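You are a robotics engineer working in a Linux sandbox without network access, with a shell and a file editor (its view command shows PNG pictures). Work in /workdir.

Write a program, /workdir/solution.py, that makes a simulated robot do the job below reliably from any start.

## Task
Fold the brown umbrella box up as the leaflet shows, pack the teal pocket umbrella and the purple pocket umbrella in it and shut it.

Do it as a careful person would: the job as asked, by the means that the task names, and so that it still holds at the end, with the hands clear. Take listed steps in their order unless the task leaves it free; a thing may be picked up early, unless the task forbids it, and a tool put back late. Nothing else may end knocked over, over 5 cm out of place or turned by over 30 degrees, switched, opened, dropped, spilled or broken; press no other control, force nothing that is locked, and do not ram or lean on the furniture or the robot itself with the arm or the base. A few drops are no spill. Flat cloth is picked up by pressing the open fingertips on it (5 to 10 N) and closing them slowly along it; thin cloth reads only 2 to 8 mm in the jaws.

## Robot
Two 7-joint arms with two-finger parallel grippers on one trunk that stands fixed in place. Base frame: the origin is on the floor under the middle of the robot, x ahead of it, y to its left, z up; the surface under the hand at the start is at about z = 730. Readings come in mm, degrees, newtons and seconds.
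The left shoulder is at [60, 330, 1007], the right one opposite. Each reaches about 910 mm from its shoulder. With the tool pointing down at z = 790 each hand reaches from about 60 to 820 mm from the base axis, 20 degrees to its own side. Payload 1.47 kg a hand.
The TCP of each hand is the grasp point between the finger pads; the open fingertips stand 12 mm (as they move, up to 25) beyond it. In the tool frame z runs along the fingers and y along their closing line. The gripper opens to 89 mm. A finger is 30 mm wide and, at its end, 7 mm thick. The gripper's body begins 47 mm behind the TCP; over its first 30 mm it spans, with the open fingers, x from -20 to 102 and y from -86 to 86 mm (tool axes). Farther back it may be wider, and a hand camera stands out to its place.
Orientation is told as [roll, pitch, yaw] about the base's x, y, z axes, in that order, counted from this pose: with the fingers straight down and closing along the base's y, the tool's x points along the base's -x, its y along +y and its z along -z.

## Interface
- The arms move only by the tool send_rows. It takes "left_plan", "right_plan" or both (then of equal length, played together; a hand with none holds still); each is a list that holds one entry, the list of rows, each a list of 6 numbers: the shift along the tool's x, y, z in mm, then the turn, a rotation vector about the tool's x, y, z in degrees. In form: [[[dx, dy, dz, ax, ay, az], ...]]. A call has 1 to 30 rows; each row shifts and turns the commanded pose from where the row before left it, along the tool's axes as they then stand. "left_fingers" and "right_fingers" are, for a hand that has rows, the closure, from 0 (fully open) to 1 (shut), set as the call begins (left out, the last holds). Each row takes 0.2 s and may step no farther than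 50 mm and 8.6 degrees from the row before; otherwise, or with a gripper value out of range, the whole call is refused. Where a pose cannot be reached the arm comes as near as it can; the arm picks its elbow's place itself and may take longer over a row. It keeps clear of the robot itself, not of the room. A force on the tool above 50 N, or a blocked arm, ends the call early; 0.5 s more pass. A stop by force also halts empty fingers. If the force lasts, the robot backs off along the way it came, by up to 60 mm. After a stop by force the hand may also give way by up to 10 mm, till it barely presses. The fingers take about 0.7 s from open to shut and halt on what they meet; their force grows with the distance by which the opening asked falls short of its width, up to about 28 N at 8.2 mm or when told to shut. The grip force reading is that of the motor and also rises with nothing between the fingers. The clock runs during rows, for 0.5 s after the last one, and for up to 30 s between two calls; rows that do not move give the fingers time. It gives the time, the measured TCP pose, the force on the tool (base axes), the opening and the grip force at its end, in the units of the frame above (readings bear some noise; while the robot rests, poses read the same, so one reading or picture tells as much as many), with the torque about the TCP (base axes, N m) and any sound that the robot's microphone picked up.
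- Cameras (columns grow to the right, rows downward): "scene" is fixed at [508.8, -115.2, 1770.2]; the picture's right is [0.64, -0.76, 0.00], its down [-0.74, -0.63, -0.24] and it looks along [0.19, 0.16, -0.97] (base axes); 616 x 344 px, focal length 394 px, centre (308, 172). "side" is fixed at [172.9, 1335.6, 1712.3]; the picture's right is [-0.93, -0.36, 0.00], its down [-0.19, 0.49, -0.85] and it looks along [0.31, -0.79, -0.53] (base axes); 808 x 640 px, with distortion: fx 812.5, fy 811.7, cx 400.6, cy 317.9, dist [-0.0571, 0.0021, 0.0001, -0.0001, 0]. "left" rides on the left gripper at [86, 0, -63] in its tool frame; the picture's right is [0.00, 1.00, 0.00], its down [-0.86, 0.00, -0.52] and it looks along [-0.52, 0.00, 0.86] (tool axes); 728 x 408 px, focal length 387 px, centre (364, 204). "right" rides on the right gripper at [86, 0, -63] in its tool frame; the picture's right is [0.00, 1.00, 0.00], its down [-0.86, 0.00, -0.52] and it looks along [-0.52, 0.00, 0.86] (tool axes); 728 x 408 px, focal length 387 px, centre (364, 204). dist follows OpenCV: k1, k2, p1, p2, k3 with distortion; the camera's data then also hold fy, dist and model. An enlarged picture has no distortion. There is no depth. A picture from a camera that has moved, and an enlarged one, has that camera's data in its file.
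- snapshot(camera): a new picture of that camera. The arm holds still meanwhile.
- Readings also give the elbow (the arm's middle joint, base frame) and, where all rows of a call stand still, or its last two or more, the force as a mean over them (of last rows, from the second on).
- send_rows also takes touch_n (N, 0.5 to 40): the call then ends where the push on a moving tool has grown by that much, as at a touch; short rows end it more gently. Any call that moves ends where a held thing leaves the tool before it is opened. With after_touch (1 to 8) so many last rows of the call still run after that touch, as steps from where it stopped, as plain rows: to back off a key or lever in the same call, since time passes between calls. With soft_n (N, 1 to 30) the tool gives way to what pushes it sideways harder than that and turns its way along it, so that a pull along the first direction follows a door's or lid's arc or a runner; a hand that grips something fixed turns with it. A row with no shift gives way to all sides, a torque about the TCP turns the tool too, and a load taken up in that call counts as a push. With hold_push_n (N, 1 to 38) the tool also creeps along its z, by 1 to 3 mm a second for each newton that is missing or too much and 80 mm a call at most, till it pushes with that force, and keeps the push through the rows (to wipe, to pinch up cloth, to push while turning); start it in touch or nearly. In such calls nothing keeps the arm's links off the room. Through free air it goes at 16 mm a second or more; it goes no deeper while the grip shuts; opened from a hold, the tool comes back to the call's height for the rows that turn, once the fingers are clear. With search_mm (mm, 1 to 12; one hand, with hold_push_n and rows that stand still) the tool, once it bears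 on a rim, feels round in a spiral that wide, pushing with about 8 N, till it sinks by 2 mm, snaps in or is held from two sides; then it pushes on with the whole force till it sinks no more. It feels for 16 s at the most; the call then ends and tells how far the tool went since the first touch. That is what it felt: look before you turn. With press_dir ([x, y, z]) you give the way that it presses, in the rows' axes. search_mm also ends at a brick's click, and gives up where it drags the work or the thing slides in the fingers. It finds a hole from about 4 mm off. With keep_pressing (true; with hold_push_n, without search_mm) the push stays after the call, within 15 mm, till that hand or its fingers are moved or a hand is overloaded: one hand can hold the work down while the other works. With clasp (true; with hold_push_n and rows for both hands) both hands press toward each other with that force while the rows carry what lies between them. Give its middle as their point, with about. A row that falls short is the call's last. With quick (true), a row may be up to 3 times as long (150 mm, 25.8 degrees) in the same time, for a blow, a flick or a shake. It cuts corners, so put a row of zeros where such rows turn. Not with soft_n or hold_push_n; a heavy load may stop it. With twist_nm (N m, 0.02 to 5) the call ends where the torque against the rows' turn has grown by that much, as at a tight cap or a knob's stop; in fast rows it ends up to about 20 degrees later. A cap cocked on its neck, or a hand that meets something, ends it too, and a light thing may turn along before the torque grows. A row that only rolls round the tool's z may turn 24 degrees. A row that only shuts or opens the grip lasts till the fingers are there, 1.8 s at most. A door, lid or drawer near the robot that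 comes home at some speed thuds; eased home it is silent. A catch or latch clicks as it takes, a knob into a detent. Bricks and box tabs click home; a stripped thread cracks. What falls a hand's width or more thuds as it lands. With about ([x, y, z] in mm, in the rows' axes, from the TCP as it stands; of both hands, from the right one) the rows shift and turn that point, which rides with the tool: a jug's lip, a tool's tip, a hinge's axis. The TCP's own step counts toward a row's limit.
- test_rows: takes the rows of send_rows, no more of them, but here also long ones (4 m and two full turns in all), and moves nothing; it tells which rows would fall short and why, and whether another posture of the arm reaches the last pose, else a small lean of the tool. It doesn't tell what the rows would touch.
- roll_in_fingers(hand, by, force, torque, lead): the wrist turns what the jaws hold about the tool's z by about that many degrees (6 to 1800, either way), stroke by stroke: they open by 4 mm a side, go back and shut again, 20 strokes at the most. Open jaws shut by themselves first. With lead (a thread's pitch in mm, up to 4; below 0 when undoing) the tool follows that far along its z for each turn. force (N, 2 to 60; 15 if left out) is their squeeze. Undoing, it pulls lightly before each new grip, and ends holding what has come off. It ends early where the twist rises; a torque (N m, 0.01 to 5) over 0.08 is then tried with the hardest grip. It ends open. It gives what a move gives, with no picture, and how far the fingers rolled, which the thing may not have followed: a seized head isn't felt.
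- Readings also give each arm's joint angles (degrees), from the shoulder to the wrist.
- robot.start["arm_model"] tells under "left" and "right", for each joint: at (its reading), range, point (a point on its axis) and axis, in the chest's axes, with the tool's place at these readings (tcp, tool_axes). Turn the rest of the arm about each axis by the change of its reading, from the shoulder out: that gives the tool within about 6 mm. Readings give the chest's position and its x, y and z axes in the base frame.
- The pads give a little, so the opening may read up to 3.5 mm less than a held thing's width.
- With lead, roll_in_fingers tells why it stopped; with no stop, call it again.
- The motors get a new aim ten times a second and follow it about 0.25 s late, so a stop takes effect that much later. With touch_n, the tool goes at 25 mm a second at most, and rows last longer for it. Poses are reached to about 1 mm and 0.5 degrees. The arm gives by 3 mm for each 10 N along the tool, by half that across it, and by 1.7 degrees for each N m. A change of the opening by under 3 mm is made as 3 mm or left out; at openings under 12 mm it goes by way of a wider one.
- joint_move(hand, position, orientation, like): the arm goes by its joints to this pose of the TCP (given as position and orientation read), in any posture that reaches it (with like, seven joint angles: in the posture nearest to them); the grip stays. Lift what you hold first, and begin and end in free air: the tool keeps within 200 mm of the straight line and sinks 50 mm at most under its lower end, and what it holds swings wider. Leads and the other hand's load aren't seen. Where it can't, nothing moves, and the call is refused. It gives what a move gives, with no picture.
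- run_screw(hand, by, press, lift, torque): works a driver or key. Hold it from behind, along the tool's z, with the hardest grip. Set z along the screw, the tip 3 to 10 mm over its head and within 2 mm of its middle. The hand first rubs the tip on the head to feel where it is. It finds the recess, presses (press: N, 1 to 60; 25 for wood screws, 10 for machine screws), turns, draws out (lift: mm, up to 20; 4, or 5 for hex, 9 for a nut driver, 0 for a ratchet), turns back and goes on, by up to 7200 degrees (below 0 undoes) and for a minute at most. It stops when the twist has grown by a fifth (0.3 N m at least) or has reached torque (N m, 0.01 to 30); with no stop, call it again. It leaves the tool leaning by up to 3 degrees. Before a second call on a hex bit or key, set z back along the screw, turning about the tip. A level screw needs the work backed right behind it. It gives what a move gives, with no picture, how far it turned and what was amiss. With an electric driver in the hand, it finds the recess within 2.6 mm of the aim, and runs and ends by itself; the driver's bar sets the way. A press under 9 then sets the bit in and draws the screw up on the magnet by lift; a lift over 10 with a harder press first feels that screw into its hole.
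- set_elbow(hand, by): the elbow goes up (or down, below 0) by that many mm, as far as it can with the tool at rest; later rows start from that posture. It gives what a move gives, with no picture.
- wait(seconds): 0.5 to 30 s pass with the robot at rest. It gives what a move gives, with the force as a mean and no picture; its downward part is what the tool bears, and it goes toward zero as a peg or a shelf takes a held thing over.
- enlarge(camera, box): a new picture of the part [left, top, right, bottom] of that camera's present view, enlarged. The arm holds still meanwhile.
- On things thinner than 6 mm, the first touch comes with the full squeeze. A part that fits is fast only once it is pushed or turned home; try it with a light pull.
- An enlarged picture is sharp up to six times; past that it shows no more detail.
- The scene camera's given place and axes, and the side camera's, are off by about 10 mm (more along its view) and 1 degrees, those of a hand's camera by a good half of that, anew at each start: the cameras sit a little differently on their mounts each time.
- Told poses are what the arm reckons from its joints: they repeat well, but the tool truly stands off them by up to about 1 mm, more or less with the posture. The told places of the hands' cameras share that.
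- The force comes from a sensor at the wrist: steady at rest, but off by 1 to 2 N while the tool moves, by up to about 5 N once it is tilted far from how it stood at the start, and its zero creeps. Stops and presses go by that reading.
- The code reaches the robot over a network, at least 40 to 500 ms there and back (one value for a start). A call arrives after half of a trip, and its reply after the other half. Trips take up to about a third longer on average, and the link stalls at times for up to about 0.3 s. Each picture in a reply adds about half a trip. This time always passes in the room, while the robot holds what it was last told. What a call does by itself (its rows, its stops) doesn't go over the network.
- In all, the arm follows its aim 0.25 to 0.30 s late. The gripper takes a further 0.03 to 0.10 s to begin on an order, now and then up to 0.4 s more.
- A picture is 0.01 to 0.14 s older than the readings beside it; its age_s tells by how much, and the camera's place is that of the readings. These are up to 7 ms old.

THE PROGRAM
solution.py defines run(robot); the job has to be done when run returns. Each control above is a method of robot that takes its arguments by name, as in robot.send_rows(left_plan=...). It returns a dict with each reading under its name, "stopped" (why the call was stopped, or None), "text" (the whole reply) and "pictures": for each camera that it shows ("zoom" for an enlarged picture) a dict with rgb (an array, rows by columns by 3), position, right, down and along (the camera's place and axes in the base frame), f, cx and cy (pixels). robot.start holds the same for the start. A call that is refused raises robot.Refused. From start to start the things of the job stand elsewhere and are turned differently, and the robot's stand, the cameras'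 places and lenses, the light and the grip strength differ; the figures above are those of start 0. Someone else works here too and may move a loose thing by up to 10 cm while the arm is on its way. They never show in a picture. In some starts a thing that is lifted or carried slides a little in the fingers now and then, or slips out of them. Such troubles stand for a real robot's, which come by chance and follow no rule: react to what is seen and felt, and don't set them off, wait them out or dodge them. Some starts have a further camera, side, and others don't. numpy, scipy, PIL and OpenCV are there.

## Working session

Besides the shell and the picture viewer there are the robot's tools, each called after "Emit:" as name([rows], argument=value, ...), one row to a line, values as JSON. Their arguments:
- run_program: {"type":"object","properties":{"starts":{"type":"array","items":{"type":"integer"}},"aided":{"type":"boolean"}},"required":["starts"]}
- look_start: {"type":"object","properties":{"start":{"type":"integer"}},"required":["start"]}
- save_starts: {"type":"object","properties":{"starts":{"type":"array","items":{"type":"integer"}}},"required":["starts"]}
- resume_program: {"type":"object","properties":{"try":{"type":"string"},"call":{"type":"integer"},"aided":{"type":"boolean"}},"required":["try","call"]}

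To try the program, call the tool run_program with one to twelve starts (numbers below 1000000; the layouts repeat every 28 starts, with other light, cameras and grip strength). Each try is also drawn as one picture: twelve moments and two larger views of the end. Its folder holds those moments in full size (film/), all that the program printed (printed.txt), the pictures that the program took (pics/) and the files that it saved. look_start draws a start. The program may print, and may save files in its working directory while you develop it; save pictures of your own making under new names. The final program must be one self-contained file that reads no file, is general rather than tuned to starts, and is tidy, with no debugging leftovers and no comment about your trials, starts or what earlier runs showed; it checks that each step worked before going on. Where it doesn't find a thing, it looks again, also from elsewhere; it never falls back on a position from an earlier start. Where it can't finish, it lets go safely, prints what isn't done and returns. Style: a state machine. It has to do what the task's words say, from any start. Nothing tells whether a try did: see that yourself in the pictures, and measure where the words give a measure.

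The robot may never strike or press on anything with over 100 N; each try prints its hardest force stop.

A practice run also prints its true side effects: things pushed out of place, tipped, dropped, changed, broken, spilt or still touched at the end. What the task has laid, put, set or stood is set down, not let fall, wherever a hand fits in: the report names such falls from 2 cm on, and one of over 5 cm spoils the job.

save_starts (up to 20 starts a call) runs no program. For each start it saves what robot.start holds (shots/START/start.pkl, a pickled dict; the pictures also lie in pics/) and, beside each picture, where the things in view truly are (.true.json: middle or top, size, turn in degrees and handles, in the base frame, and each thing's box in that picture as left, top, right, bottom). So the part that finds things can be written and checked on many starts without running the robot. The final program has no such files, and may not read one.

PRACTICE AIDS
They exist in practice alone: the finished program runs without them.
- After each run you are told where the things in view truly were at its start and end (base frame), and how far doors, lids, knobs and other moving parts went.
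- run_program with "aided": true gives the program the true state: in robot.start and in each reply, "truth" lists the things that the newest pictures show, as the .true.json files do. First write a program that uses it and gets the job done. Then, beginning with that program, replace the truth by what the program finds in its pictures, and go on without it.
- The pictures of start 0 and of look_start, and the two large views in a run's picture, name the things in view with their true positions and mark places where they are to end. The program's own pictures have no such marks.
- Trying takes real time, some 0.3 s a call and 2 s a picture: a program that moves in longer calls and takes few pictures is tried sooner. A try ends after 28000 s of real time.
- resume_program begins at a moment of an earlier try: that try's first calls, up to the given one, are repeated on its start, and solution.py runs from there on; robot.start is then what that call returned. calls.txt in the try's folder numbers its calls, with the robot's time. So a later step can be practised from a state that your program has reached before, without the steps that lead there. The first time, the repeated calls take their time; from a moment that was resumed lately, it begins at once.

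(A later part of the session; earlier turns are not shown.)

```bash
cd /workdir && cat src/c_vision.py
```

```text
# ---------------------------------------------------------------- seeing

# Colours as (log red/green, log green/blue); the things' are counted from the table's.
TABLE_COLOUR = np.array([-0.10, 0.12])
COLOURS = {'card': (0.27, 0.18), 'teal': (-0.48, -0.12), 'purple': (0.38, -0.56)}


def table_colour(colours):
    """The table's colour under a camera's cast: a common one, near the usual, with the card's beside it."""
    cell, reach = 0.03, 20
    counts = np.histogram2d(*(colours - TABLE_COLOUR).T, (np.arange(-reach, reach + 2) - 0.5) * cell)[0]
    counts = cv2.GaussianBlur(counts / max(len(colours), 1), (0, 0), 1)
    casts = np.stack(np.mgrid[-reach:reach + 1, -reach:reach + 1], -1) * cell
    usual = np.exp(-(casts @ heading(40) / 0.15) ** 2 - (casts @ heading(130) / 0.08) ** 2)
    card = np.roll(counts, -np.round(np.divide(COLOURS['card'], cell)).astype(int), (0, 1))
    table = TABLE_COLOUR + casts.reshape(-1, 2)[(counts * (card + 0.002) * usual).argmax()]
    near = colours[np.linalg.norm(colours - table, axis=1) < 0.06]
    return np.median(near, axis=0) if len(near) else table


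class View:
    """A picture, its camera and how much each pixel looks like the table or a thing."""

    def __init__(self, picture, mount):
        self.f = picture['f']
        self.centre = np.array([picture['cx'], picture['cy']]) - 0.5
        self.position = np.array(picture['position'], float)
        self.axes = Rotation.from_matrix(np.array([picture[k] for k in ('right', 'down', 'along')]).T).as_matrix()
        self.mount = mount
        smooth = cv2.GaussianBlur(picture['rgb'].astype(np.float32), (0, 0), 0.9) + 4
        self.grey = smooth.mean(axis=2)
        self.size = np.array(self.grey.shape[::-1])
        colour = np.log(smooth[..., :2] / smooth[..., 1:])
        self.colour = (colour - table_colour(colour[self.grey > 60][::3])).astype(np.float32)
        warmth, tinge = self.likeness('card'), self.unlikeness('card')
        table = (np.abs(warmth) < 0.5) & (np.abs(tinge + 0.3 * warmth) < 0.22)
        bright = np.percentile(self.grey[table], 80) if table.any() else 150
        self.table = table & (self.grey > 0.33 * bright)
        self.card = self.mask('card') & (self.grey > 0.27 * bright)
        self.evidence = np.where(self.card, 1, np.where(self.table, -1, -0.15)).astype(np.float32)

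    def likeness(self, thing):
        """0 on the table, about 1 on the thing; a warm lamp shifts both toward the card's."""
        colour = np.array(COLOURS[thing], np.float32)
        return self.colour @ colour / (colour @ colour)

    def unlikeness(self, thing):
        colour = np.array(COLOURS[thing], np.float32)
        return self.colour @ (colour[1], -colour[0]) / (colour @ colour)

    def mask(self, thing):
        along = self.likeness(thing)
        return (along > 0.6) & (along < 2.6) & (np.abs(self.unlikeness(thing)) < 0.4 * along) & (self.grey > 22)

    def camera(self, mount=None):
        """The true place and axes. A mount is the camera's shift and turn on the hand, then the arm's on the table."""
        mount = self.mount if mount is None else mount
        position = self.position + self.axes @ mount[:3] + (*mount[6:8], 0)
        return position, turned([*mount[8:], 0]) @ self.axes @ turned(mount[3:6])

    def pixels(self, points, mount=None):
        position, axes = self.camera(mount)
        local = (points - position) @ axes
        depth = np.where(local[..., 2:] > 10, local[..., 2:], np.nan)
        return self.centre + self.f * local[..., :2] / depth

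    def on_plane(self, pixels, z):
        position, axes = self.camera()
        rays = np.c_[(pixels - self.centre) / self.f, np.ones(len(pixels))] @ axes.T
        return position + rays * (z - position[2]) / rays[:, 2:]

    def inside(self, pixels, margin=0):
        return ((pixels >= margin) & (pixels <= self.size - 1 - margin)).all(axis=-1)

    def sample(self, image, pixels):
        pixels = np.nan_to_num(pixels, nan=-9.0)
        return map_coordinates(image.astype(np.float32), [pixels[..., 1], pixels[..., 0]], order=1, cval=0)

    def drawn(self, solids):
        """The pixels that convex solids, given by their corners' pixels, cover."""
        image = np.zeros(self.grey.shape, np.uint8)
        for corners in solids:
            if np.isfinite(corners).all():
                cv2.fillConvexPoly(image, cv2.convexHull(np.round(corners * 8).astype(np.int32)), 1, shift=3)
        return image


def outline(view, solids):
    """Points on the silhouette, each a share of the way between two corners, with the outward normal."""
    first, second, share, normals, offset = [], [], [], [], 0
    for corners in solids:
        if np.isfinite(corners).all():
            hull = cv2.convexHull(corners.astype(np.float32), returnPoints=False)[:, 0]
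            for i, j in zip(hull, np.roll(hull, -1)):
                step = corners[j] - corners[i]
                count = int(min(np.linalg.norm(step), 3000) / 6)
                if count:
                    first += [offset + i] * count
                    second += [offset + j] * count
                    share += list((np.arange(count) + 0.5) / count)
                    normals += [np.array([step[1], -step[0]]) / np.linalg.norm(step)] * count
        offset += len(corners)
    first, second = np.array(first, int), np.array(second, int)
    share, normals = np.array(share).reshape(-1, 1), np.array(normals).reshape(-1, 2)
    corners = np.vstack(solids)
    points = corners[first] * (1 - share) + corners[second] * share
    covered = view.drawn(solids)
    keep = view.inside(points, 6)
    for distance in (2.5, 6):
        keep &= view.sample(covered, points + distance * normals) < 0.1
    return first[keep], second[keep], share[keep], normals[keep], points[keep]


def nearest_edges(view, points, normals, reach):
    """How far along each normal the card gives way to the table (nan where it doesn't),
    and whether the picture there tells either way."""
    steps = np.arange(-reach - 4, reach + 5)
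    lines = points[:, None] + steps[None, :, None] * normals[:, None]
    level = view.sample(view.likeness('card'), lines)
    body, table = view.sample(view.card, lines) > 0.5, view.sample(view.table, lines) > 0.5
    inner = np.maximum(level[:, 1:-7], level[:, 2:-6])
    middle = level[:, 8:] + 0.5
    before, after = level[:, 4:-4] - middle, level[:, 5:-3] - middle
    edge = (before > 0) & (after <= 0) & (inner > middle + 0.1) & (body[:, 1:-7] | body[:, 2:-6]) & table[:, 8:]
    offsets = np.where(edge, steps[4:-4] + before / np.maximum(before - after, 1e-6), np.inf)
    offsets = offsets[np.arange(len(points)), np.abs(offsets).argmin(axis=1)]
    telling = table[:, reach] | (body[:, reach + 8] & body[:, reach]) | (np.abs(offsets) < 3)
    return np.where(np.isfinite(offsets), offsets, np.nan), telling


def fit(views, project, start, spread, reaches=(24, 16, 10, 6, 4)):
    """Move a model's parameters till its silhouette lies on the card's.

    project(parameters, view) gives the pixels of the solids' corners. Returns the parameters, their
    uncertainty, and for each view the share of its outline that agrees.
    """
    start, spread = np.array(start, float), np.array(spread, float)
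    x = start.copy()
    for reach in reaches:
        slopes, misses, agreement = [], [], []
        for view in views:
            solids = project(x, view)
            first, second, share, normals, points = outline(view, solids)
            offsets, telling = nearest_edges(view, points, normals, reach)
            agreement.append((np.abs(offsets) < 2.5).sum() / max(telling.sum(), 20))
            shifts = [np.vstack(project(x + change, view)) - np.vstack(solids) for change in np.eye(len(x)) * 0.01]
            slope = np.array([((d[first] * (1 - share) + d[second] * share) * normals).sum(axis=1) for d in shifts]).T / 0.01
            found = np.isfinite(offsets) & np.isfinite(slope).all(axis=1)
            slopes.append(slope[found])
            misses.append(offsets[found])
        slope, miss = np.vstack(slopes), np.concatenate(misses)
        step = np.zeros(len(x))
        for width in (reach, reach / 2, reach / 4, reach / 5):
            weight = 0.2 / (1 + ((miss - slope @ step) / width) ** 2) ** 2
            information = slope.T @ (slope * weight[:, None]) + np.diag(spread ** -2)
            step = np.linalg.solve(information, slope.T @ (miss * weight) + (start - x) / spread ** 2)
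        x += step
    return x, np.sqrt(np.diag(np.linalg.inv(information))), np.array(agreement)


def search_box(views, folds, around, span, turn):
    """The place near a given one where most of the model lies on card and least of it on the table."""
    cell, storey, size = 5, 15, 62
    steps = span // cell
    axis = np.arange(-steps - size, steps + size + 1) * cell
    points = box_points(folds)
    layers = np.round(np.maximum(points[:, 2], 0) / storey).astype(int)
    grid = np.stack(np.meshgrid(axis, axis, np.arange(layers.max() + 1) * storey, indexing='ij'), -1) + around[:3]
    evidence = sum(view.sample(view.evidence, view.pixels(grid)) for view in views)
    windows = sliding_window_view(evidence, (2 * steps + 1,) * 2, axis=(0, 1))
    found = []
    for yaw in around[3] + np.arange(-turn, turn + 1, 3):
        i, j, _ = np.round(points @ about_z(yaw).T / cell).astype(int).T + size
        score = windows[i, j, layers].sum(axis=0)
        shift = (np.array(np.unravel_index(score.argmax(), score.shape)) - steps) * cell
        found.append((score.max(), *(around[:2] + shift), around[2], yaw))
    return np.array(max(found)[1:])


def fit_box(views, place, folds, loose):
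    """The box's place and folds, and whether the pictures bear them out."""
    def project(x, view):
        solids = box_solids({**folds, **dict(zip(loose, x[3:]))})
        return [view.pixels(placed(solid, [x[0], x[1], place[2], x[2]])) for solid in solids]

    start = [*place[[0, 1, 3]], *(folds[name] for name in loose)]
    x, doubt, agreement = fit(views, project, start, [15, 15, 5] + [8] * len(loose))
    sure = agreement.min() > 0.7 and (doubt[:3] < (1.5, 1.5, 0.8)).all()
    return np.array([x[0], x[1], place[2], x[2]]), {**folds, **dict(zip(loose, x[3:]))}, sure


def better_folds(views, place, folds, rivals):
    """The rival set of folds whose silhouette fits clearly better than the given one, if there is one."""
    def score(change):
        solids = placed(np.vstack(box_solids({**folds, **change})), place)
        return sum((view.drawn(np.split(view.pixels(solids), SPLITS)) * view.evidence).sum() for view in views)

    best = max(rivals, key=score, default={})
    return best if score(best) > score({}) + 500 else None


def calibrate(views, place):
    """The flat blank's place and how each hand's camera truly sits, from views by hand."""
    solids = box_solids({})
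    offset = {id(view): 4 + 10 * k for k, hand in enumerate(HANDS) for view in views[hand]}

    def project(x, view):
        mount = x[offset[id(view)]:][:10]
        return [view.pixels(placed(solid, x[:4]), mount) for solid in solids]

    spread = [20, 20, 1, 5] + [5, 5, 9, 0.7, 0.7, 0.7, 0.7, 0.7, 0.2, 0.2] * 2
    x, _, agreement = fit(views['left'] + views['right'], project, [*place, *np.zeros(20)], spread,
                          (36, 30, 24, 18, 12, 12, 8, 8, 6, 4, 4))
    return x[:4], {'left': x[4:14], 'right': x[14:]}, agreement.min() > 0.6 and agreement.mean() > 0.85


def find_table_edge(views, z):
    """The table's near edge as (x where y = 0, direction of its inward normal), or None."""
    rims = []
    for view in views:
        table = cv2.morphologyEx(view.table.astype(np.uint8), cv2.MORPH_OPEN, np.ones((9, 9), np.uint8))
        for contour in cv2.findContours(table, cv2.RETR_EXTERNAL, cv2.CHAIN_APPROX_NONE)[0]:
            pixels = contour[:, 0].astype(float)
            if cv2.contourArea(contour) > 4000:
                rims.append(view.on_plane(pixels[view.inside(pixels, 3)], z)[:, :2])
    rim = np.vstack(rims + [np.zeros((0, 2))])
    rim = rim[(np.abs(rim[:, 1]) < 500) & (rim[:, 0] > 100) & (rim[:, 0] < 700)]
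    found = [(0, 0, 0)]
    for angle in np.arange(-20, 20.1, 0.5):
        counts, borders = np.histogram(rim @ heading(angle), np.arange(100, 600, 2))
        counts = np.convolve(counts, [1, 1, 1], 'same') - 0.5 * np.cumsum(np.r_[np.zeros(5), counts[:-5]])
        found.append((counts.max(), (borders[counts.argmax()] + 1) / heading(angle)[0], angle))
    count, x, angle = max(found)
    return np.array([x, angle]) if count > 150 else None


def find_umbrella(view, colour, floor):
    """An umbrella lying at the height floor, as (x, y, floor, direction of its handle), or None.

    Its sleeve gives the middle line; the band and the dark handle along that line give the rest.
    """
    mask = cv2.morphologyEx(view.mask(colour).astype(np.uint8), cv2.MORPH_OPEN, np.ones((5, 5), np.uint8))
    count, labels, stats, _ = cv2.connectedComponentsWithStats(mask)
    pieces = []
    for label in 1 + np.argsort(-stats[1:, cv2.CC_STAT_AREA])[:4]:
        if stats[label, cv2.CC_STAT_AREA] > 60:
            pixels = cv2.convexHull(np.argwhere(labels == label)[:, ::-1].astype(np.float32))[:, 0]
            pieces.append(np.float32(view.on_plane(pixels, floor + 14)[:, :2]))
    along = np.arange(-130, 130.1, 0.5)
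    sleeve = np.select([along < -62, along < -18, along < -2, along < 55.5, along < 78], [0, 1, -1, 1, -1])[60:-60]
    handle = np.select([along < -90, along < 58, along < 78], [-0.2, 0, 1])[60:-60]
    bare = np.where(view.table | view.card, -1, 1)
    found = [(0, None)]
    for pair in combinations(pieces, 2):
        centre, sizes, angle = cv2.minAreaRect(np.vstack(pair))
        if not (36 < min(sizes) < 58 and 100 < max(sizes) < 175):
            continue
        middles = [np.array(cv2.minAreaRect(piece)[0]) for piece in pair]
        angle += 90 * (sizes[1] > sizes[0])
        if np.abs((middles[0] - middles[1]) @ heading(angle + 90)) > 12:
            continue
        for yaw in (angle, angle + 180):
            place = np.array([*centre, floor, yaw])
            line = view.pixels(placed([(s, 0, 27.5) for s in along], place))
            seen = (np.clip(view.sample(view.likeness(colour), line), 0.2, 0.8) - 0.5) / 0.3 * view.inside(line)
            score = (np.correlate(seen, sleeve, 'valid') + np.correlate(view.sample(bare, line), handle, 'valid')) / 340
            place[:2] += heading(yaw) * (score.argmax() - 60) * 0.5
            found.append((score.max(), place))
    score, place = max(found, key=lambda entry: entry[0])
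    return place if score > 0.6 else None
```

```bash
cd /workdir && cat src/d_arms.py
```

```text
# ---------------------------------------------------------------- moving

# A pose is [x, y, z, tilt about x, tilt about y, yaw] of the TCP. The yaw isn't wrapped: the left wrist
# winds from 0 up to about 300, the right one down to about -300.
DOWN = np.diag([-1.0, 1.0, -1.0])
OPEN, TIP = 88.8, 24.0


def tool_axes(pose):
    return turned([pose[3], pose[4], 0]) @ about_z(pose[5]) @ DOWN


def tip_length(gap):
    """How far the fingertips stand beyond the TCP at an opening."""
    return np.sqrt(55.0 ** 2 - (gap / 2 - 8.94) ** 2) - 30.04


def upright(position, yaw):
    return np.array([*position, 0, 0, yaw], float)


def shifted(pose, shift):
    return pose + np.r_[shift, 0, 0, 0]


def mid_winding(hand, position):
    """The yaw, in the hand's own sense, at which the wrist's last joint is in the middle of its range."""
    return 180 + np.degrees(np.arctan2(SIGN[hand] * position[1] - 330, position[0] - 60))


def spare_reach(hand, pose):
    """Below 0 where an upright pose near the table is too far or too wound up."""
    stretch = np.hypot(pose[0] - 60, SIGN[hand] * pose[1] - 330)
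    return min(700 - stretch, 3 * (mid_winding(hand, pose) + 172 - SIGN[hand] * pose[5]))


class Arms:
    """Both hands: where they are told to be, and what they last read."""

    def __init__(self, robot):
        self.robot, self.reading = robot, robot.start
        self.aim = {hand: self.pose(hand) for hand in HANDS}
        self.heard = ''

    def pose(self, hand):
        turn = Rotation.from_euler('xyz', self.reading[hand + '_orientation'], degrees=True).as_matrix()
        tilt = np.cross(UP, turn[:, 2])
        tilt *= np.degrees(1 / np.sinc(np.arccos(min(turn[2, 2], 1)) / np.pi))
        flat = turned(-tilt) @ turn
        position = self.reading[hand + '_position']
        wound = SIGN[hand] * (mid_winding(hand, position) + self.reading[hand + '_joint angles'][6])
        return np.array([*position, *tilt[:2], wound + wrapped(np.degrees(np.arctan2(flat[1, 0], flat[0, 0])) - wound)])

    def place_of(self, hand, point=(0, 0, TIP)):
        pose = self.pose(hand)
        return pose[:3] + tool_axes(pose) @ point

    def force(self, hand):
        return np.array(self.reading.get(hand + '_mean force', self.reading[hand + '_ft_force']))

    def gap(self, hand):
        return self.reading[hand + '_finger_gap']

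    def adopt(self, *hands):
        """Take the measured poses as the aims, after calls that change these by themselves."""
        for hand in hands:
            self.aim[hand] = self.pose(hand)

    def note(self, reading):
        self.reading = reading
        self.heard += reading.get('heard', '')

    def wait(self, seconds):
        self.note(self.robot.wait(seconds=seconds))

    def square_up(self):
        """Put each elbow over the line from shoulder to hand, where shoulder and wrist have the most room to turn."""
        for hand in HANDS:
            position, joints = self.reading[hand + '_position'], self.reading[hand + '_joint angles']
            like = [180 - mid_winding(hand, position), 0, 0, 120, 0, 70, joints[6]]
            if abs(joints[2]) > 25:
                with suppress(self.robot.Refused):
                    self.note(self.robot.joint_move(hand=hand, position=position, like=like,
                                                    orientation=self.reading[hand + '_orientation']))
                    self.adopt(hand)

    def raise_elbows(self):
        for hand in HANDS:
            _, slant, swing = np.abs(self.reading[hand + '_joint angles'][:3])
            if slant > 10 and swing > 40:
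                self.note(self.robot.set_elbow(hand=hand, by=150))

    def steps(self, paths, step, turn):
        """The aims of all rows, the hands' waypoints being reached together."""
        aims = {hand: [self.aim[hand]] for hand in paths}
        for k in range(max(map(len, paths.values()))):
            legs = {hand: path[min(k, len(path) - 1)] - aims[hand][-1] for hand, path in paths.items()}
            count = max(max(np.linalg.norm(leg[:3]) / step, np.linalg.norm(leg[3:]) / turn, 1) for leg in legs.values())
            shares = np.linspace(0, 1, int(np.ceil(count)) + 1)[1:]
            for hand, leg in legs.items():
                aims[hand] += list(aims[hand][-1] + np.outer(shares, leg))
        return {hand: rest[1:] for hand, rest in aims.items()}

    @staticmethod
    def rows(aims):
        rows = []
        for start, end in zip(aims, aims[1:]):
            back = tool_axes(start).T
            turn = Rotation.from_matrix(back @ tool_axes(end)).as_rotvec(degrees=True)
            rows.append(np.r_[back @ (end[:3] - start[:3]), turn].tolist())
        return rows

    def move_both(self, paths, gaps=None, step=45, turn=7.5, **options):
        """Go through waypoints, given by hand. Returns whether a touch ended the move."""
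        aims = self.steps({hand: np.reshape(path, (-1, 6)) for hand, path in paths.items()}, step, turn)
        options.update({hand + '_fingers': float(np.clip(1 - gap / OPEN, 0, 1)) for hand, gap in (gaps or {}).items()})
        while any(aims.values()):
            parts = {hand: [self.aim[hand]] + rest[:30] for hand, rest in aims.items()}
            plans = {hand + '_plan': [self.rows(part)] for hand, part in parts.items()}
            self.note(self.robot.send_rows(**plans, **options))
            stopped, done = self.reading['stopped'] or '', 30
            self.aim.update({hand: part[-1] for hand, part in parts.items()})
            if stopped:
                self.adopt(*HANDS)
                row = re.search(r'row (\d+)', stopped)
                done = int(row.group(1)) if row else 1
            if "on the row's line" in stopped:
                for hand, part in parts.items():
                    leg = part[done] - part[done - 1]
                    share = (self.aim[hand] - part[done - 1])[:3] @ leg[:3] / max(leg[:3] @ leg[:3], 1e-6)
                    self.aim[hand] = part[done - 1] + np.r_[leg[:3] * share, 0, 0, 0]
                return True
            if stopped and 'held thing left' not in stopped:
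                raise Trouble(stopped)
            if any('out of reach' in key for key in self.reading):
                self.adopt(*HANDS)
                raise Trouble('a pose is out of reach')
            if stopped:
                rest = {hand: rest[done - 1:] for hand, rest in aims.items()}
                aims = self.steps(rest, step, turn)
            else:
                aims = {hand: rest[30:] for hand, rest in aims.items()}
        return False

    def move(self, hand, path, gap=None, **options):
        return self.move_both({hand: path}, None if gap is None else {hand: gap}, **options)

    def grip(self, hand, gap, rows=3):
        self.move(hand, [self.aim[hand]] * rows, gap)
        return self.gap(hand)

    def press(self, hand, path, force):
        """Bear straight down through a path, and keep doing so."""
        down = (tool_axes(self.aim[hand]).T @ -UP).tolist()
        self.move(hand, path, hold_push_n=force, press_dir=down, keep_pressing=True)

    def lift(self, hand, height):
        self.move(hand, [shifted(self.aim[hand], UP * height)] * 2)
```

```bash
cd /workdir && cat src/e_job.py
```

```text
# ---------------------------------------------------------------- the job

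UMBRELLAS = ('teal', 'purple')
CLEAR = 75
CORNER = (-15, 0, TIP)
ROLLED = {'front wall': 52, 'wall top': 58, 'inner wall': 35}
LOCKED = {'front wall': 90, 'wall top': 90, 'inner wall': 90, 'left side': 90, 'right side': 90,
          'left front ear': 90, 'right front ear': 90}


def is_locked(folds):
    return folds['front wall'] > 85


def loose(folds):
    return [name for name, angle in folds.items() if angle and not (is_locked(folds) and name in LOCKED)]


class Workplace:
    """What is known of the table, the box and the umbrellas, and the looks that keep it so."""

    def __init__(self, robot):
        self.robot, self.arms = robot, Arms(robot)
        self.mounts = {camera: np.zeros(10) for camera in (*HANDS, 'scene')}
        self.box = np.array([550.0, 0.0, 730.0, 0.0])
        self.folds, self.rivals = dict.fromkeys(PANELS, 0.0), []
        self.edge = None
        self.umbrellas, self.packed = {}, set()
        self.load = None

    @property
    def lid_side(self):
        """1 or -1 once the box is turned with its lid to the left or right, else 0."""
        turn = self.box[3] - self.edge[1]
        return int(np.sign(turn)) if is_locked(self.folds) and abs(turn) > 50 else 0

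    def expect(self, folds):
        """Note what a step should bring about, and what the next look may find instead."""
        self.rivals = [{name: self.folds[name] + share * (angle - self.folds[name]) for name, angle in folds.items()}
                       for share in np.linspace(0, 1, 6)]
        self.rivals += [{name: angle} for name in folds for angle in range(0, 91, 15)]
        self.folds = {**self.folds, **folds}

    def at(self, u, v, z, yaw, lean=(0, 0), point=(0, 0, TIP)):
        """The pose that puts a point of the tool at a place in the box frame, the hand leaning toward (u, v)."""
        tilt = about_z(self.box[3]) @ (-lean[1], lean[0], 0)
        pose = np.r_[placed((u, v, z), self.box), tilt[:2], self.box[3] + yaw]
        return shifted(pose, -tool_axes(pose) @ point)

    def where(self, hand, point=(0, 0, TIP)):
        return within(self.arms.place_of(hand, point), self.box)

    def easy_yaw(self, hand, u, v):
        """Camera outward, or as near to it as the wrist winds."""
        s = SIGN[hand]
        wanted = 270 * s - 90 * self.lid_side
        limit = mid_winding(hand, placed((u, v, 0), self.box)) + 164
        return s * min(s * wanted, limit - s * self.box[3])

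    def lookout(self, hand, higher=0):
        """Where a hand waits, with its camera on the box."""
        s = SIGN[hand]
        if not self.lid_side:
            u, v, z = 30, 135 * s, 165
        elif s == self.lid_side:
            u, v, z = 215, 0, 195
        else:
            u, v, z = -100, 0, 165
        return self.at(u, v, z + higher, self.easy_yaw(hand, u, v))

    def park(self, higher=0):
        self.arms.move_both({hand: [self.lookout(hand, higher)] * 2 for hand in HANDS}, dict.fromkeys(HANDS, OPEN))
        self.arms.raise_elbows()

    def view(self, camera):
        return View(self.robot.snapshot(camera=camera)['pictures'][camera], self.mounts[camera])

    def refit(self, views, place):
        """Fit the box from a rough place on, and keep the result if the pictures bear it out."""
        folds = self.folds
        for _ in range(4):
            place, folds, sure = fit_box(views, place, folds, loose(folds))
            better = better_folds(views, place, folds, self.rivals)
            if not better:
                break
            folds = {**folds, **better}
        if sure:
            self.box, self.folds = place, folds
        return sure

    def find_box(self):
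        """Look with both hands clear; search wider and from higher up if the box isn't where it was."""
        for higher in (0, 110, 0, 60, 160, 0):
            before = self.box
            self.park(higher)
            views = [self.view(hand) for hand in HANDS]
            found = self.refit(views, before) or self.refit(views, search_box(views, self.folds, before, 150, 45))
            if found and not higher and np.abs(self.box - before).max() < 25:
                self.rivals = []
                return
            if not found:
                self.rivals += [{name: angle} for name in loose(self.folds) for angle in range(0, 91, 30)]
        raise Trouble('the box was not found')

    def check_box(self, hand):
        """One more look by the free hand, just before it sets to work."""
        place, _, sure = fit_box([self.view(hand)], self.box, self.folds, loose(self.folds))
        if not sure or np.abs(place - self.box).max() > 10:
            raise Trouble('the box is not where it was')
        self.box = place

    def find_umbrella(self, colour):
        """Look from above where the umbrella was, then round about."""
        last = self.umbrellas.get(colour, self.box + (0, 280 if colour == 'teal' else -280, 0, 0))
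        spots = [(last, 175), (last, 300), (None, 300)] + [(np.array([500, y]), 330) for y in (330, -330, 100, -100)]
        for spot, height in spots:
            if spot is None:
                spot = find_umbrella(self.view('scene'), colour, self.box[2])
            if spot is not None:
                found = self.look_down(colour, spot, height)
                if found is not None and (height > 200 or np.abs(found - spot)[:2].max() > 40):
                    found = self.look_down(colour, found, 175)
                if found is not None:
                    self.umbrellas[colour] = found
                    return found
        raise Trouble(f'the {colour} umbrella was not found')

    def hand_for(self, place):
        middle = placed((60, 0, 0), self.box)[1] if self.lid_side else self.box[1]
        return 'left' if place[1] > middle else 'right'

    def look_down(self, colour, spot, height):
        hand = self.hand_for(spot)
        pose = upright((min(spot[0] + 0.15 * height + 15, 690), spot[1], self.box[2] + height + 25), 180 * SIGN[hand])
        self.arms.move_both({hand: [pose] * 2, OTHER[hand]: self.aside(OTHER[hand], pose)}, {hand: OPEN})
        return find_umbrella(self.view(hand), colour, self.box[2])

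    def aside(self, hand, other_pose):
        """A waiting place well away from the other hand."""
        pose, s = self.lookout(hand), SIGN[hand]
        pose[1] = s * max(s * pose[1], s * other_pose[1] + 260)
        return pose


class Handling(Workplace):
    """The hands' single deeds."""

    def descend(self, hand, pose, touch=4):
        if self.arms.move(hand, pose, step=5, touch_n=touch):
            raise Trouble('a finger met something on its way down')

    def feel_floor(self, hand, pose, point=(0, 0, TIP)):
        """Go down to the table or the card on it; returns the height at which it was met."""
        if not self.arms.move(hand, pose, step=4, touch_n=2.5) or self.where(hand, point)[2] > 8:
            raise Trouble('a finger did not come down where it should')
        return self.where(hand, point)[2]

    def hold(self, hand, u, v, lean):
        """Press the card to the table with shut fingers, the hand leaning out of the other's way."""
        arms, yaw = self.arms, self.easy_yaw(hand, u, v)
        corner = (15, 0, TIP)
        arms.move(hand, [self.at(u, v, z, yaw, lean) for z in (CLEAR + 25, 45)], 0)
        self.feel_floor(hand, self.at(u, v, -3, yaw, lean), corner)
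        arms.press(hand, [arms.aim[hand]] * 4, 14)
        force = arms.force(hand)
        relief = force * (1, 1, 0) * min(17 / max(force[2], 5), 1.5)
        arms.press(hand, [shifted(arms.aim[hand], relief * min(k / 3, 1)) for k in range(1, 7)], 28)

    def hold_side(self, hand):
        """Pinch a side wall upright and press its foot down."""
        arms, s = self.arms, SIGN[hand]
        arms.move(hand, [self.at(25, 103.5 * s, z, 180 * s) for z in (CLEAR + 25, 60)], 34)
        self.descend(hand, self.at(25, 103 * s, 10, 180 * s))
        arms.move(hand, [self.at(25, 101 * s, 10, 180 * s)] * 2, 14)
        self.feel_floor(hand, self.at(25, 101 * s, -3, 180 * s))
        if not 1 < arms.grip(hand, 0) < 6:
            raise Trouble('the side wall is not between the fingers')
        arms.press(hand, [arms.aim[hand]] * 5, 20)

    def let_go(self, hand):
        """Release a pinched wall, or stop pressing, and rise."""
        arms = self.arms
        arms.adopt(hand)
        if 1 < arms.gap(hand) < 30:
            arms.grip(hand, arms.gap(hand) + 30, 2)
        arms.lift(hand, max(CLEAR + 20 - self.where(hand)[2], 30))
        arms.adopt(hand)

    def slide(self, hand, grip, yaw, goal, pivot, widths):
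        """Pinch a standing wall at grip (u, v, z) and slide the box to a goal; the point at u = pivot goes straight."""
        arms = self.arms
        arms.move(hand, [self.at(*grip[:2], z, yaw) for z in (CLEAR + 25, 60)], 40)
        self.descend(hand, self.at(*grip, yaw))
        if not widths[0] < arms.grip(hand, 0, 4) < widths[1]:
            raise Trouble('the wall is not between the fingers')
        path = [upright(placed(grip, place) + UP * TIP, place[3] + yaw) for place in self.way(self.box, goal, pivot)]
        try:
            arms.move(hand, path + path[-1:], step=25)
        finally:
            pose = arms.pose(hand)
            self.box = np.r_[(pose[:3] - about_z(pose[5] - yaw) @ grip)[:2], self.box[2], pose[5] - yaw]
        self.let_go(hand)

    @staticmethod
    def way(start, goal, pivot):
        ends = [np.r_[placed((pivot, 0, 0), place), place[3]] for place in (start, goal)]
        return [place - np.r_[pivot * heading(place[3]), 0, 0] for place in np.linspace(*ends, 16)]

    def fold_up(self, hand, crease, way, width, yaw, over, gap, radius):
        """Raise a flat panel by its cut edge and crease it well past upright, so that it stays up.

        A fingertip's corner slips off the edge as the panel rises. So one finger starts it, and the hand rolls
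        and twists to hand it over to the other finger's side, which by then reaches below the edge.
        """
        arms, corner = self.arms, (-15, 0, tip_length(gap))

        def pose(out, z, roll=0, twist=0):
            return self.at(*np.add(crease, np.multiply(way, out)), z, yaw - twist,
                           roll * heading(yaw - twist + 90), corner)

        def behind(angle, push=2):
            cos, sin = heading(angle)
            return pose(radius * cos + (MID - push) * sin, MID + radius * sin - (MID - push) * cos)

        arms.move(hand, [pose(width + 11, CLEAR), pose(width + 8, 40, 0, 3)], gap)
        floor = self.feel_floor(hand, pose(width + 7, -6, 0, 3), corner)
        rise = floor + (gap / 2 + 3) / 5.1
        arms.move(hand, [pose(width - 7, floor - 0.6, 0, 3)] * 2, step=6)
        arms.move(hand, [pose(width - 7, rise, -8, 3)] * 2 + [pose(width - 8, rise, -8, -3)] * 2, step=3, turn=3)
        arc = [pose(width * heading(a)[0] + MID * heading(a)[1] - (7 if a < 50 else 4),
                    min(width * heading(a)[1] - 7, radius - 2), 0, -3 * (a < 25)) for a in (20, 30, 45, 60, 75, 90)]
        arms.move(hand, arc, step=5, turn=4)
        arms.move(hand, [behind(a) for a in (*range(100, over, 10), over, over)], step=8)
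        push = 2
        for _ in range(4 if np.linalg.norm(arms.force(hand)) > 2 else 0):
            u, v, z = self.where(hand, corner) - (*crease, MID)
            reached = np.degrees(np.arctan2(z, np.dot((u, v), way)) + MID / radius)
            push = np.clip(push + np.radians(over - reached) * radius * 1.2 * (abs(over - reached) > 1), 0, 8)
            arms.move(hand, [behind(over, push)] * 7, step=5)
        back = [behind(a, 0) for a in range(over - 10, 89, -15)]
        arms.move(hand, back + [pose(22, radius + 2), pose(22, CLEAR)], step=20)

    def fold_ear(self, hand, end, over):
        """Sweep an ear (end: -1 front, 1 back) round its upright crease with shut fingers."""
        arms, s = self.arms, SIGN[hand]
        corners = np.array([(i * u, j * v) for u, v in ((6.1, 15), (13.2, 8)) for i in (1, -1) for j in (1, -1)])

        def pose(angle, away=0, z=22):
            along, normal = heading(angle) * (end, -s), heading(angle)[::-1] * (end, s)
            weights = np.exp(-corners @ normal / 2)
            contact = weights @ corners / weights.sum()
            centre = (EAR_U * end, (SIDE_V + 2) * s) + along * (38 - 0.6 * contact @ along)
            return self.at(*centre + normal * (MID + away - (corners @ normal).min()), z, 270 * s)

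        arms.move(hand, [pose(-30, 8, CLEAR), pose(-30, 8, 55)], 0)
        self.descend(hand, pose(-30, 8))
        arms.move(hand, [pose(a) for a in (*range(-15, over, 15), over, over)], step=10)
        arms.wait(4)
        arms.move(hand, [pose(a, 2) for a in range(over - 15, 89, -20)] + [pose(85, 3), pose(85, 3, CLEAR)], step=20)

    def true_up_side(self, hand):
        s = SIGN[hand]
        path = [(122, CLEAR), (120, 28), (100, 28), (100, 28), (100, 28), (115, 28), (115, CLEAR)]
        self.arms.move(hand, [self.at(0, s * v, z, 270 * s, point=CORNER) for v, z in path], 0, step=15)

    def roll_front(self, hand):
        """Raise the front panels by the edge that overhangs the table, and roll them in over the ears."""
        arms, s, holder = self.arms, SIGN[hand], OTHER[hand]

        def pose(u, z):
            return self.at(u, 25 * s, z, 270 * s, (0, 10 * s))

        arms.move(hand, [pose(-182, CLEAR + 15), pose(-178, 35)], 0)
        self.descend(hand, pose(-176, -16))
        box, held = self.box, arms.place_of(holder)
        arc = [pose(-WALL_U - 10.7 - heading(a) @ (89.4, MID), 89.4 * heading(a)[1] - 16)
               for a in (0, 0, 5, 10, 15, 20, 30, 45, 60, 75, 90)]
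        arms.move(hand, arc, step=7)
        path = [(-52, 73), (-37, 72), (-30, 61), (-28, 49), (-27, 39), (-30, 30)]
        arms.move(hand, [pose(*p) for p in path for _ in range(3)], step=6)
        self.box = box + np.r_[(arms.place_of(holder) - held)[:2], 0, 0]
        arms.move(hand, [pose(*p) for p in ((-34, 24), (-38, 18), (-42, 13), (-45, 10)) for _ in range(3)], step=6)
        arms.wait(5)
        arms.move(hand, [pose(-35, 12), pose(-25, 30), pose(-25, CLEAR + 5)], step=10)

    def lock_front(self, hand):
        """Gather the rolled walls between the jaws, squeeze them home and press the tabs into their slots.

        The tabs scrape over the base and the pads' friction holds them down on it. So the hand leans in
        before it squeezes and straightens as it does, which lifts the inner wall.
        """
        arms, s = self.arms, SIGN[hand]

        def pose(inner, z, gap, lean=0):
            return self.at(inner - gap / 2, 28 * s, z, 270 * s, (lean, 0), (0, 0, tip_length(gap)))

        arms.move(hand, [pose(-70, CLEAR + 5, 50)] * 2, 50)
        arms.move(hand, [pose(*p, 50) for p in ((-67, 60), (-50, 54), (-42, 44), (-41, 35), (-41, 35))], step=4)
        for inner, z, gap in ((-41, 33, 40), (-40, 30, 31)):
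            arms.move(hand, [pose(inner, z, gap)] * 2, gap)
        arms.move(hand, [pose(-39, 22, 31), pose(-41, 15, 31, 4)], step=3, turn=2)
        for _ in range(3):
            arms.move(hand, [pose(-43, 8.5, 31, 9)] * 3, 31, step=3, turn=2)
            arms.move(hand, [pose(-49, 9, 22, 9)] * 2, 0)
            arms.move(hand, [pose(-57, 9.5, 14, 0), pose(-60, 9.5, 10, -2)] + [pose(-60, 9.5, 10, 0)] * 5, step=2, turn=1.5)
            if arms.gap(hand) < 14:
                break
        arms.move(hand, [pose(-43, 10, 40)] * 3, 40)
        arms.move(hand, [pose(-43, 60, 40), self.at(-62, 40 * s, 62, 270 * s)], step=25)
        arms.grip(hand, 0, 4)
        arms.move(hand, self.at(-62, 40 * s, 35, 270 * s), step=4, touch_n=20)
        arms.move(hand, [self.at(-62, 40 * s, 65, 270 * s), self.at(-62, 70 * s, 90, 270 * s)])

    def lift_lid(self, hand):
        """Tip the lid up by its flap, far enough for a finger to get under it afterwards."""
        arms, flap = self.arms, self.folds['flap']

        def pose(angle, along=17):
            u, z = (FLAP_U - WALL_U) * heading(angle) + along * heading(angle + flap)
            return self.at(WALL_U + u, 0, MID + z, 90 * SIGN[hand], (90 - flap - angle, 0))

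        arms.move(hand, [pose(0, 110), pose(0, 50)], 30)
        self.descend(hand, pose(0))
        if not 1 < arms.grip(hand, 0) < 6:
            raise Trouble('the flap is not between the fingers')
        arms.move(hand, [pose(a) for a in range(5, 41, 5)], step=13)
        arms.wait(3)
        arms.move(hand, [pose(a) for a in (35, 30, 25, 20)], step=20)
        arms.grip(hand, 30, 2)
        arms.move(hand, pose(20, 60))

    def against_lid(self, hand, u, z, lean=0):
        return self.at(u, 0, z, 180 * SIGN[hand], (lean, 0), CORNER)

    def on_lid(self, hand, lid, radius=95, wall=90, lean=0):
        """The pose that bears on the lid's outside, at given folds of lid and back wall."""
        u, z = 43.1 * heading(wall) + radius * heading(wall + lid) + MID * heading(wall + lid - 90)
        return self.against_lid(hand, WALL_U + u, MID + z, lean)

    def crank(self, hand, angles):
        """Poses that push back wall and lid up as one, by the lid's far edge."""
        return [self.against_lid(hand, WALL_U - 1 + heading(a) @ (167.3, MID), 167.3 * heading(a)[1] - 20) for a in angles]

    def guiding(self, u, z):
        return self.at(u, 0, z, -360 * self.lid_side, (-25, 0), CORNER)

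    def feel_front(self, guide):
        """Take the box's place from the finger that its front wall rests against."""
        self.box = self.box + np.r_[(self.where(guide, CORNER)[0] + WALL_U + MID) * heading(self.box[3]), 0, 0]

    def lower_lid(self, hand, guide, slope):
        """Bring the back wall upright and the lid down till its wings are inside, the guide backing the front wall.

        A lid that stands steep already is pushed near its crease, or its wings would come down behind the ears.
        """
        arms, lid = self.arms, slope - 50
        if slope < 75:
            behind = [self.against_lid(hand, 245, 170), self.against_lid(hand, 225, 70)]
            path = self.crank(hand, range(35, 91, 5)) + [self.on_lid(hand, angle) for angle in range(10, 61, 10)]
        elif slope < 140:
            behind = [self.against_lid(hand, 200, 190), self.against_lid(hand, 135, 70, 22)]
            path = [self.on_lid(hand, lid + (wall - 50) / 4, 25, wall, 22) for wall in (45, 60, 75, 96)]
            path.append(self.on_lid(hand, lid / 2 + 38, 55, 94, 12))
        else:
            behind, path = [self.against_lid(hand, 60, 190), self.on_lid(hand, 45)], []
        arms.move_both({hand: behind, guide: [self.guiding(-105, 110), self.guiding(-86, 60)]}, dict.fromkeys(HANDS, 0))
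        self.descend(guide, self.guiding(-77, 34))
        arms.move(guide, [self.guiding(-65, 34)] * 3, step=4)
        self.feel_front(guide)
        if arms.move(hand, path + [self.on_lid(hand, 68)] * 2, step=16, touch_n=14):
            raise Trouble('the wings did not go in')
        self.feel_front(guide)

    def tuck_flap(self, hand, guide):
        """Bend the flap in till its edge is past the wall's top, and lower the lid so that it goes down inside."""
        arms, crease = self.arms, (WALL_U, 44.4) + 123 * heading(157)
        sweep = [crease + 28 * heading(157 + flap) + MID * heading(67 + flap) for flap in (45, 60, 75, 90)]
        arms.move(guide, [self.guiding(*spot) for spot in ((-85, 38), (-85, 81), *sweep)], step=8)
        for goal in ((-52.5, 65), (-50, 65), (-47.5, 65)):
            aim = np.array(goal)
            for _ in range(3):
                arms.move(guide, [self.guiding(*aim)] * 3, step=5)
                aim = goal + np.clip(aim - self.where(guide, CORNER)[::2], -8, 8)
            arms.move_both({hand: [self.on_lid(hand, angle) for angle in (71, 74, 78, 78, 78)],
                            guide: [self.guiding(*aim - (0, drop)) for drop in (3, 6, 9, 9, 9)]}, step=4)
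            if arms.force(hand)[2] < 10:
                arms.move(guide, [self.guiding(-70, 62), self.guiding(-100, 75)], step=15)
                return
            arms.move(hand, [self.on_lid(hand, 68)] * 3, step=6)
        raise Trouble('the flap did not go in')

    def press_lid(self, hand):
        arms = self.arms
        arms.move(hand, [self.on_lid(hand, angle) for angle in (83, 87, 91, 91)], step=4, touch_n=12)
        arms.wait(5)
        arms.move(hand, shifted(arms.aim[hand], UP * 10), step=3)
        arms.lift(hand, 100)
        arms.wait(10)

    def grasp(self, colour):
        """Take an umbrella by its middle; returns the hand that holds it."""
        arms = self.arms
        place = self.find_umbrella(colour)
        hand = self.hand_for(place)
        pose = upright(place[:3] + UP * (10 + tip_length(46)), 180 * SIGN[hand] + wrapped(place[3], 180))
        gap = 53 if (np.abs(within(place[:3], self.box)[:2]) < (WALL_U, SIDE_V)).all() else 70
        arms.move(hand, [shifted(pose, UP * z) for z in (150, 45)], gap)
        self.descend(hand, pose)
        if not 41 < arms.grip(hand, 0, 4) < 50:
            arms.grip(hand, gap)
            raise Trouble(f'the {colour} umbrella is not between the fingers')
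        self.load = hand, pose
        return hand

    def still_holding(self):
        if not 41 < self.arms.gap(self.load[0]) < 50:
            self.load = None
            raise Trouble('an umbrella slipped from the fingers')

    def carry(self, end, height=None):
        """Take the load across to above a pose, by default just clear of the box on that hand's side."""
        arms, hand = self.arms, self.load[0]
        if height is None:
            height = np.vstack(box_solids(self.folds))[:, 2].max() + 30 if SIGN[hand] == self.lid_side else 72
        path = [np.r_[pose[:2], self.box[2] + height + tip_length(46), pose[3:]] for pose in (arms.aim[hand], end, end)]
        arms.move_both({hand: path, OTHER[hand]: self.aside(OTHER[hand], end)}, step=35)
        self.still_holding()

    def set_down(self, pose):
        """Lower the load toward a pose till it rests, and open just enough to leave it."""
        arms, hand = self.arms, self.load[0]
        arms.move(hand, pose, step=4, touch_n=4)
        self.still_holding()
        self.load = None
        arms.grip(hand, arms.gap(hand) + 5)
        arms.move(hand, shifted(arms.aim[hand], UP * 45), step=15)
        arms.lift(hand, 130)

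    def get_clear(self):
        """After trouble: put a load back where it was taken, and raise both hands."""
        self.arms.adopt(*HANDS)
        for _ in range(3):
            try:
                if self.load:
                    self.still_holding()
                    self.carry(self.load[1])
                    self.set_down(shifted(self.load[1], UP * -8))
                for hand in sorted(HANDS, key=self.arms.gap):
                    self.let_go(hand)
                return
            except (Trouble, self.robot.Refused):
                self.arms.adopt(*HANDS)
```

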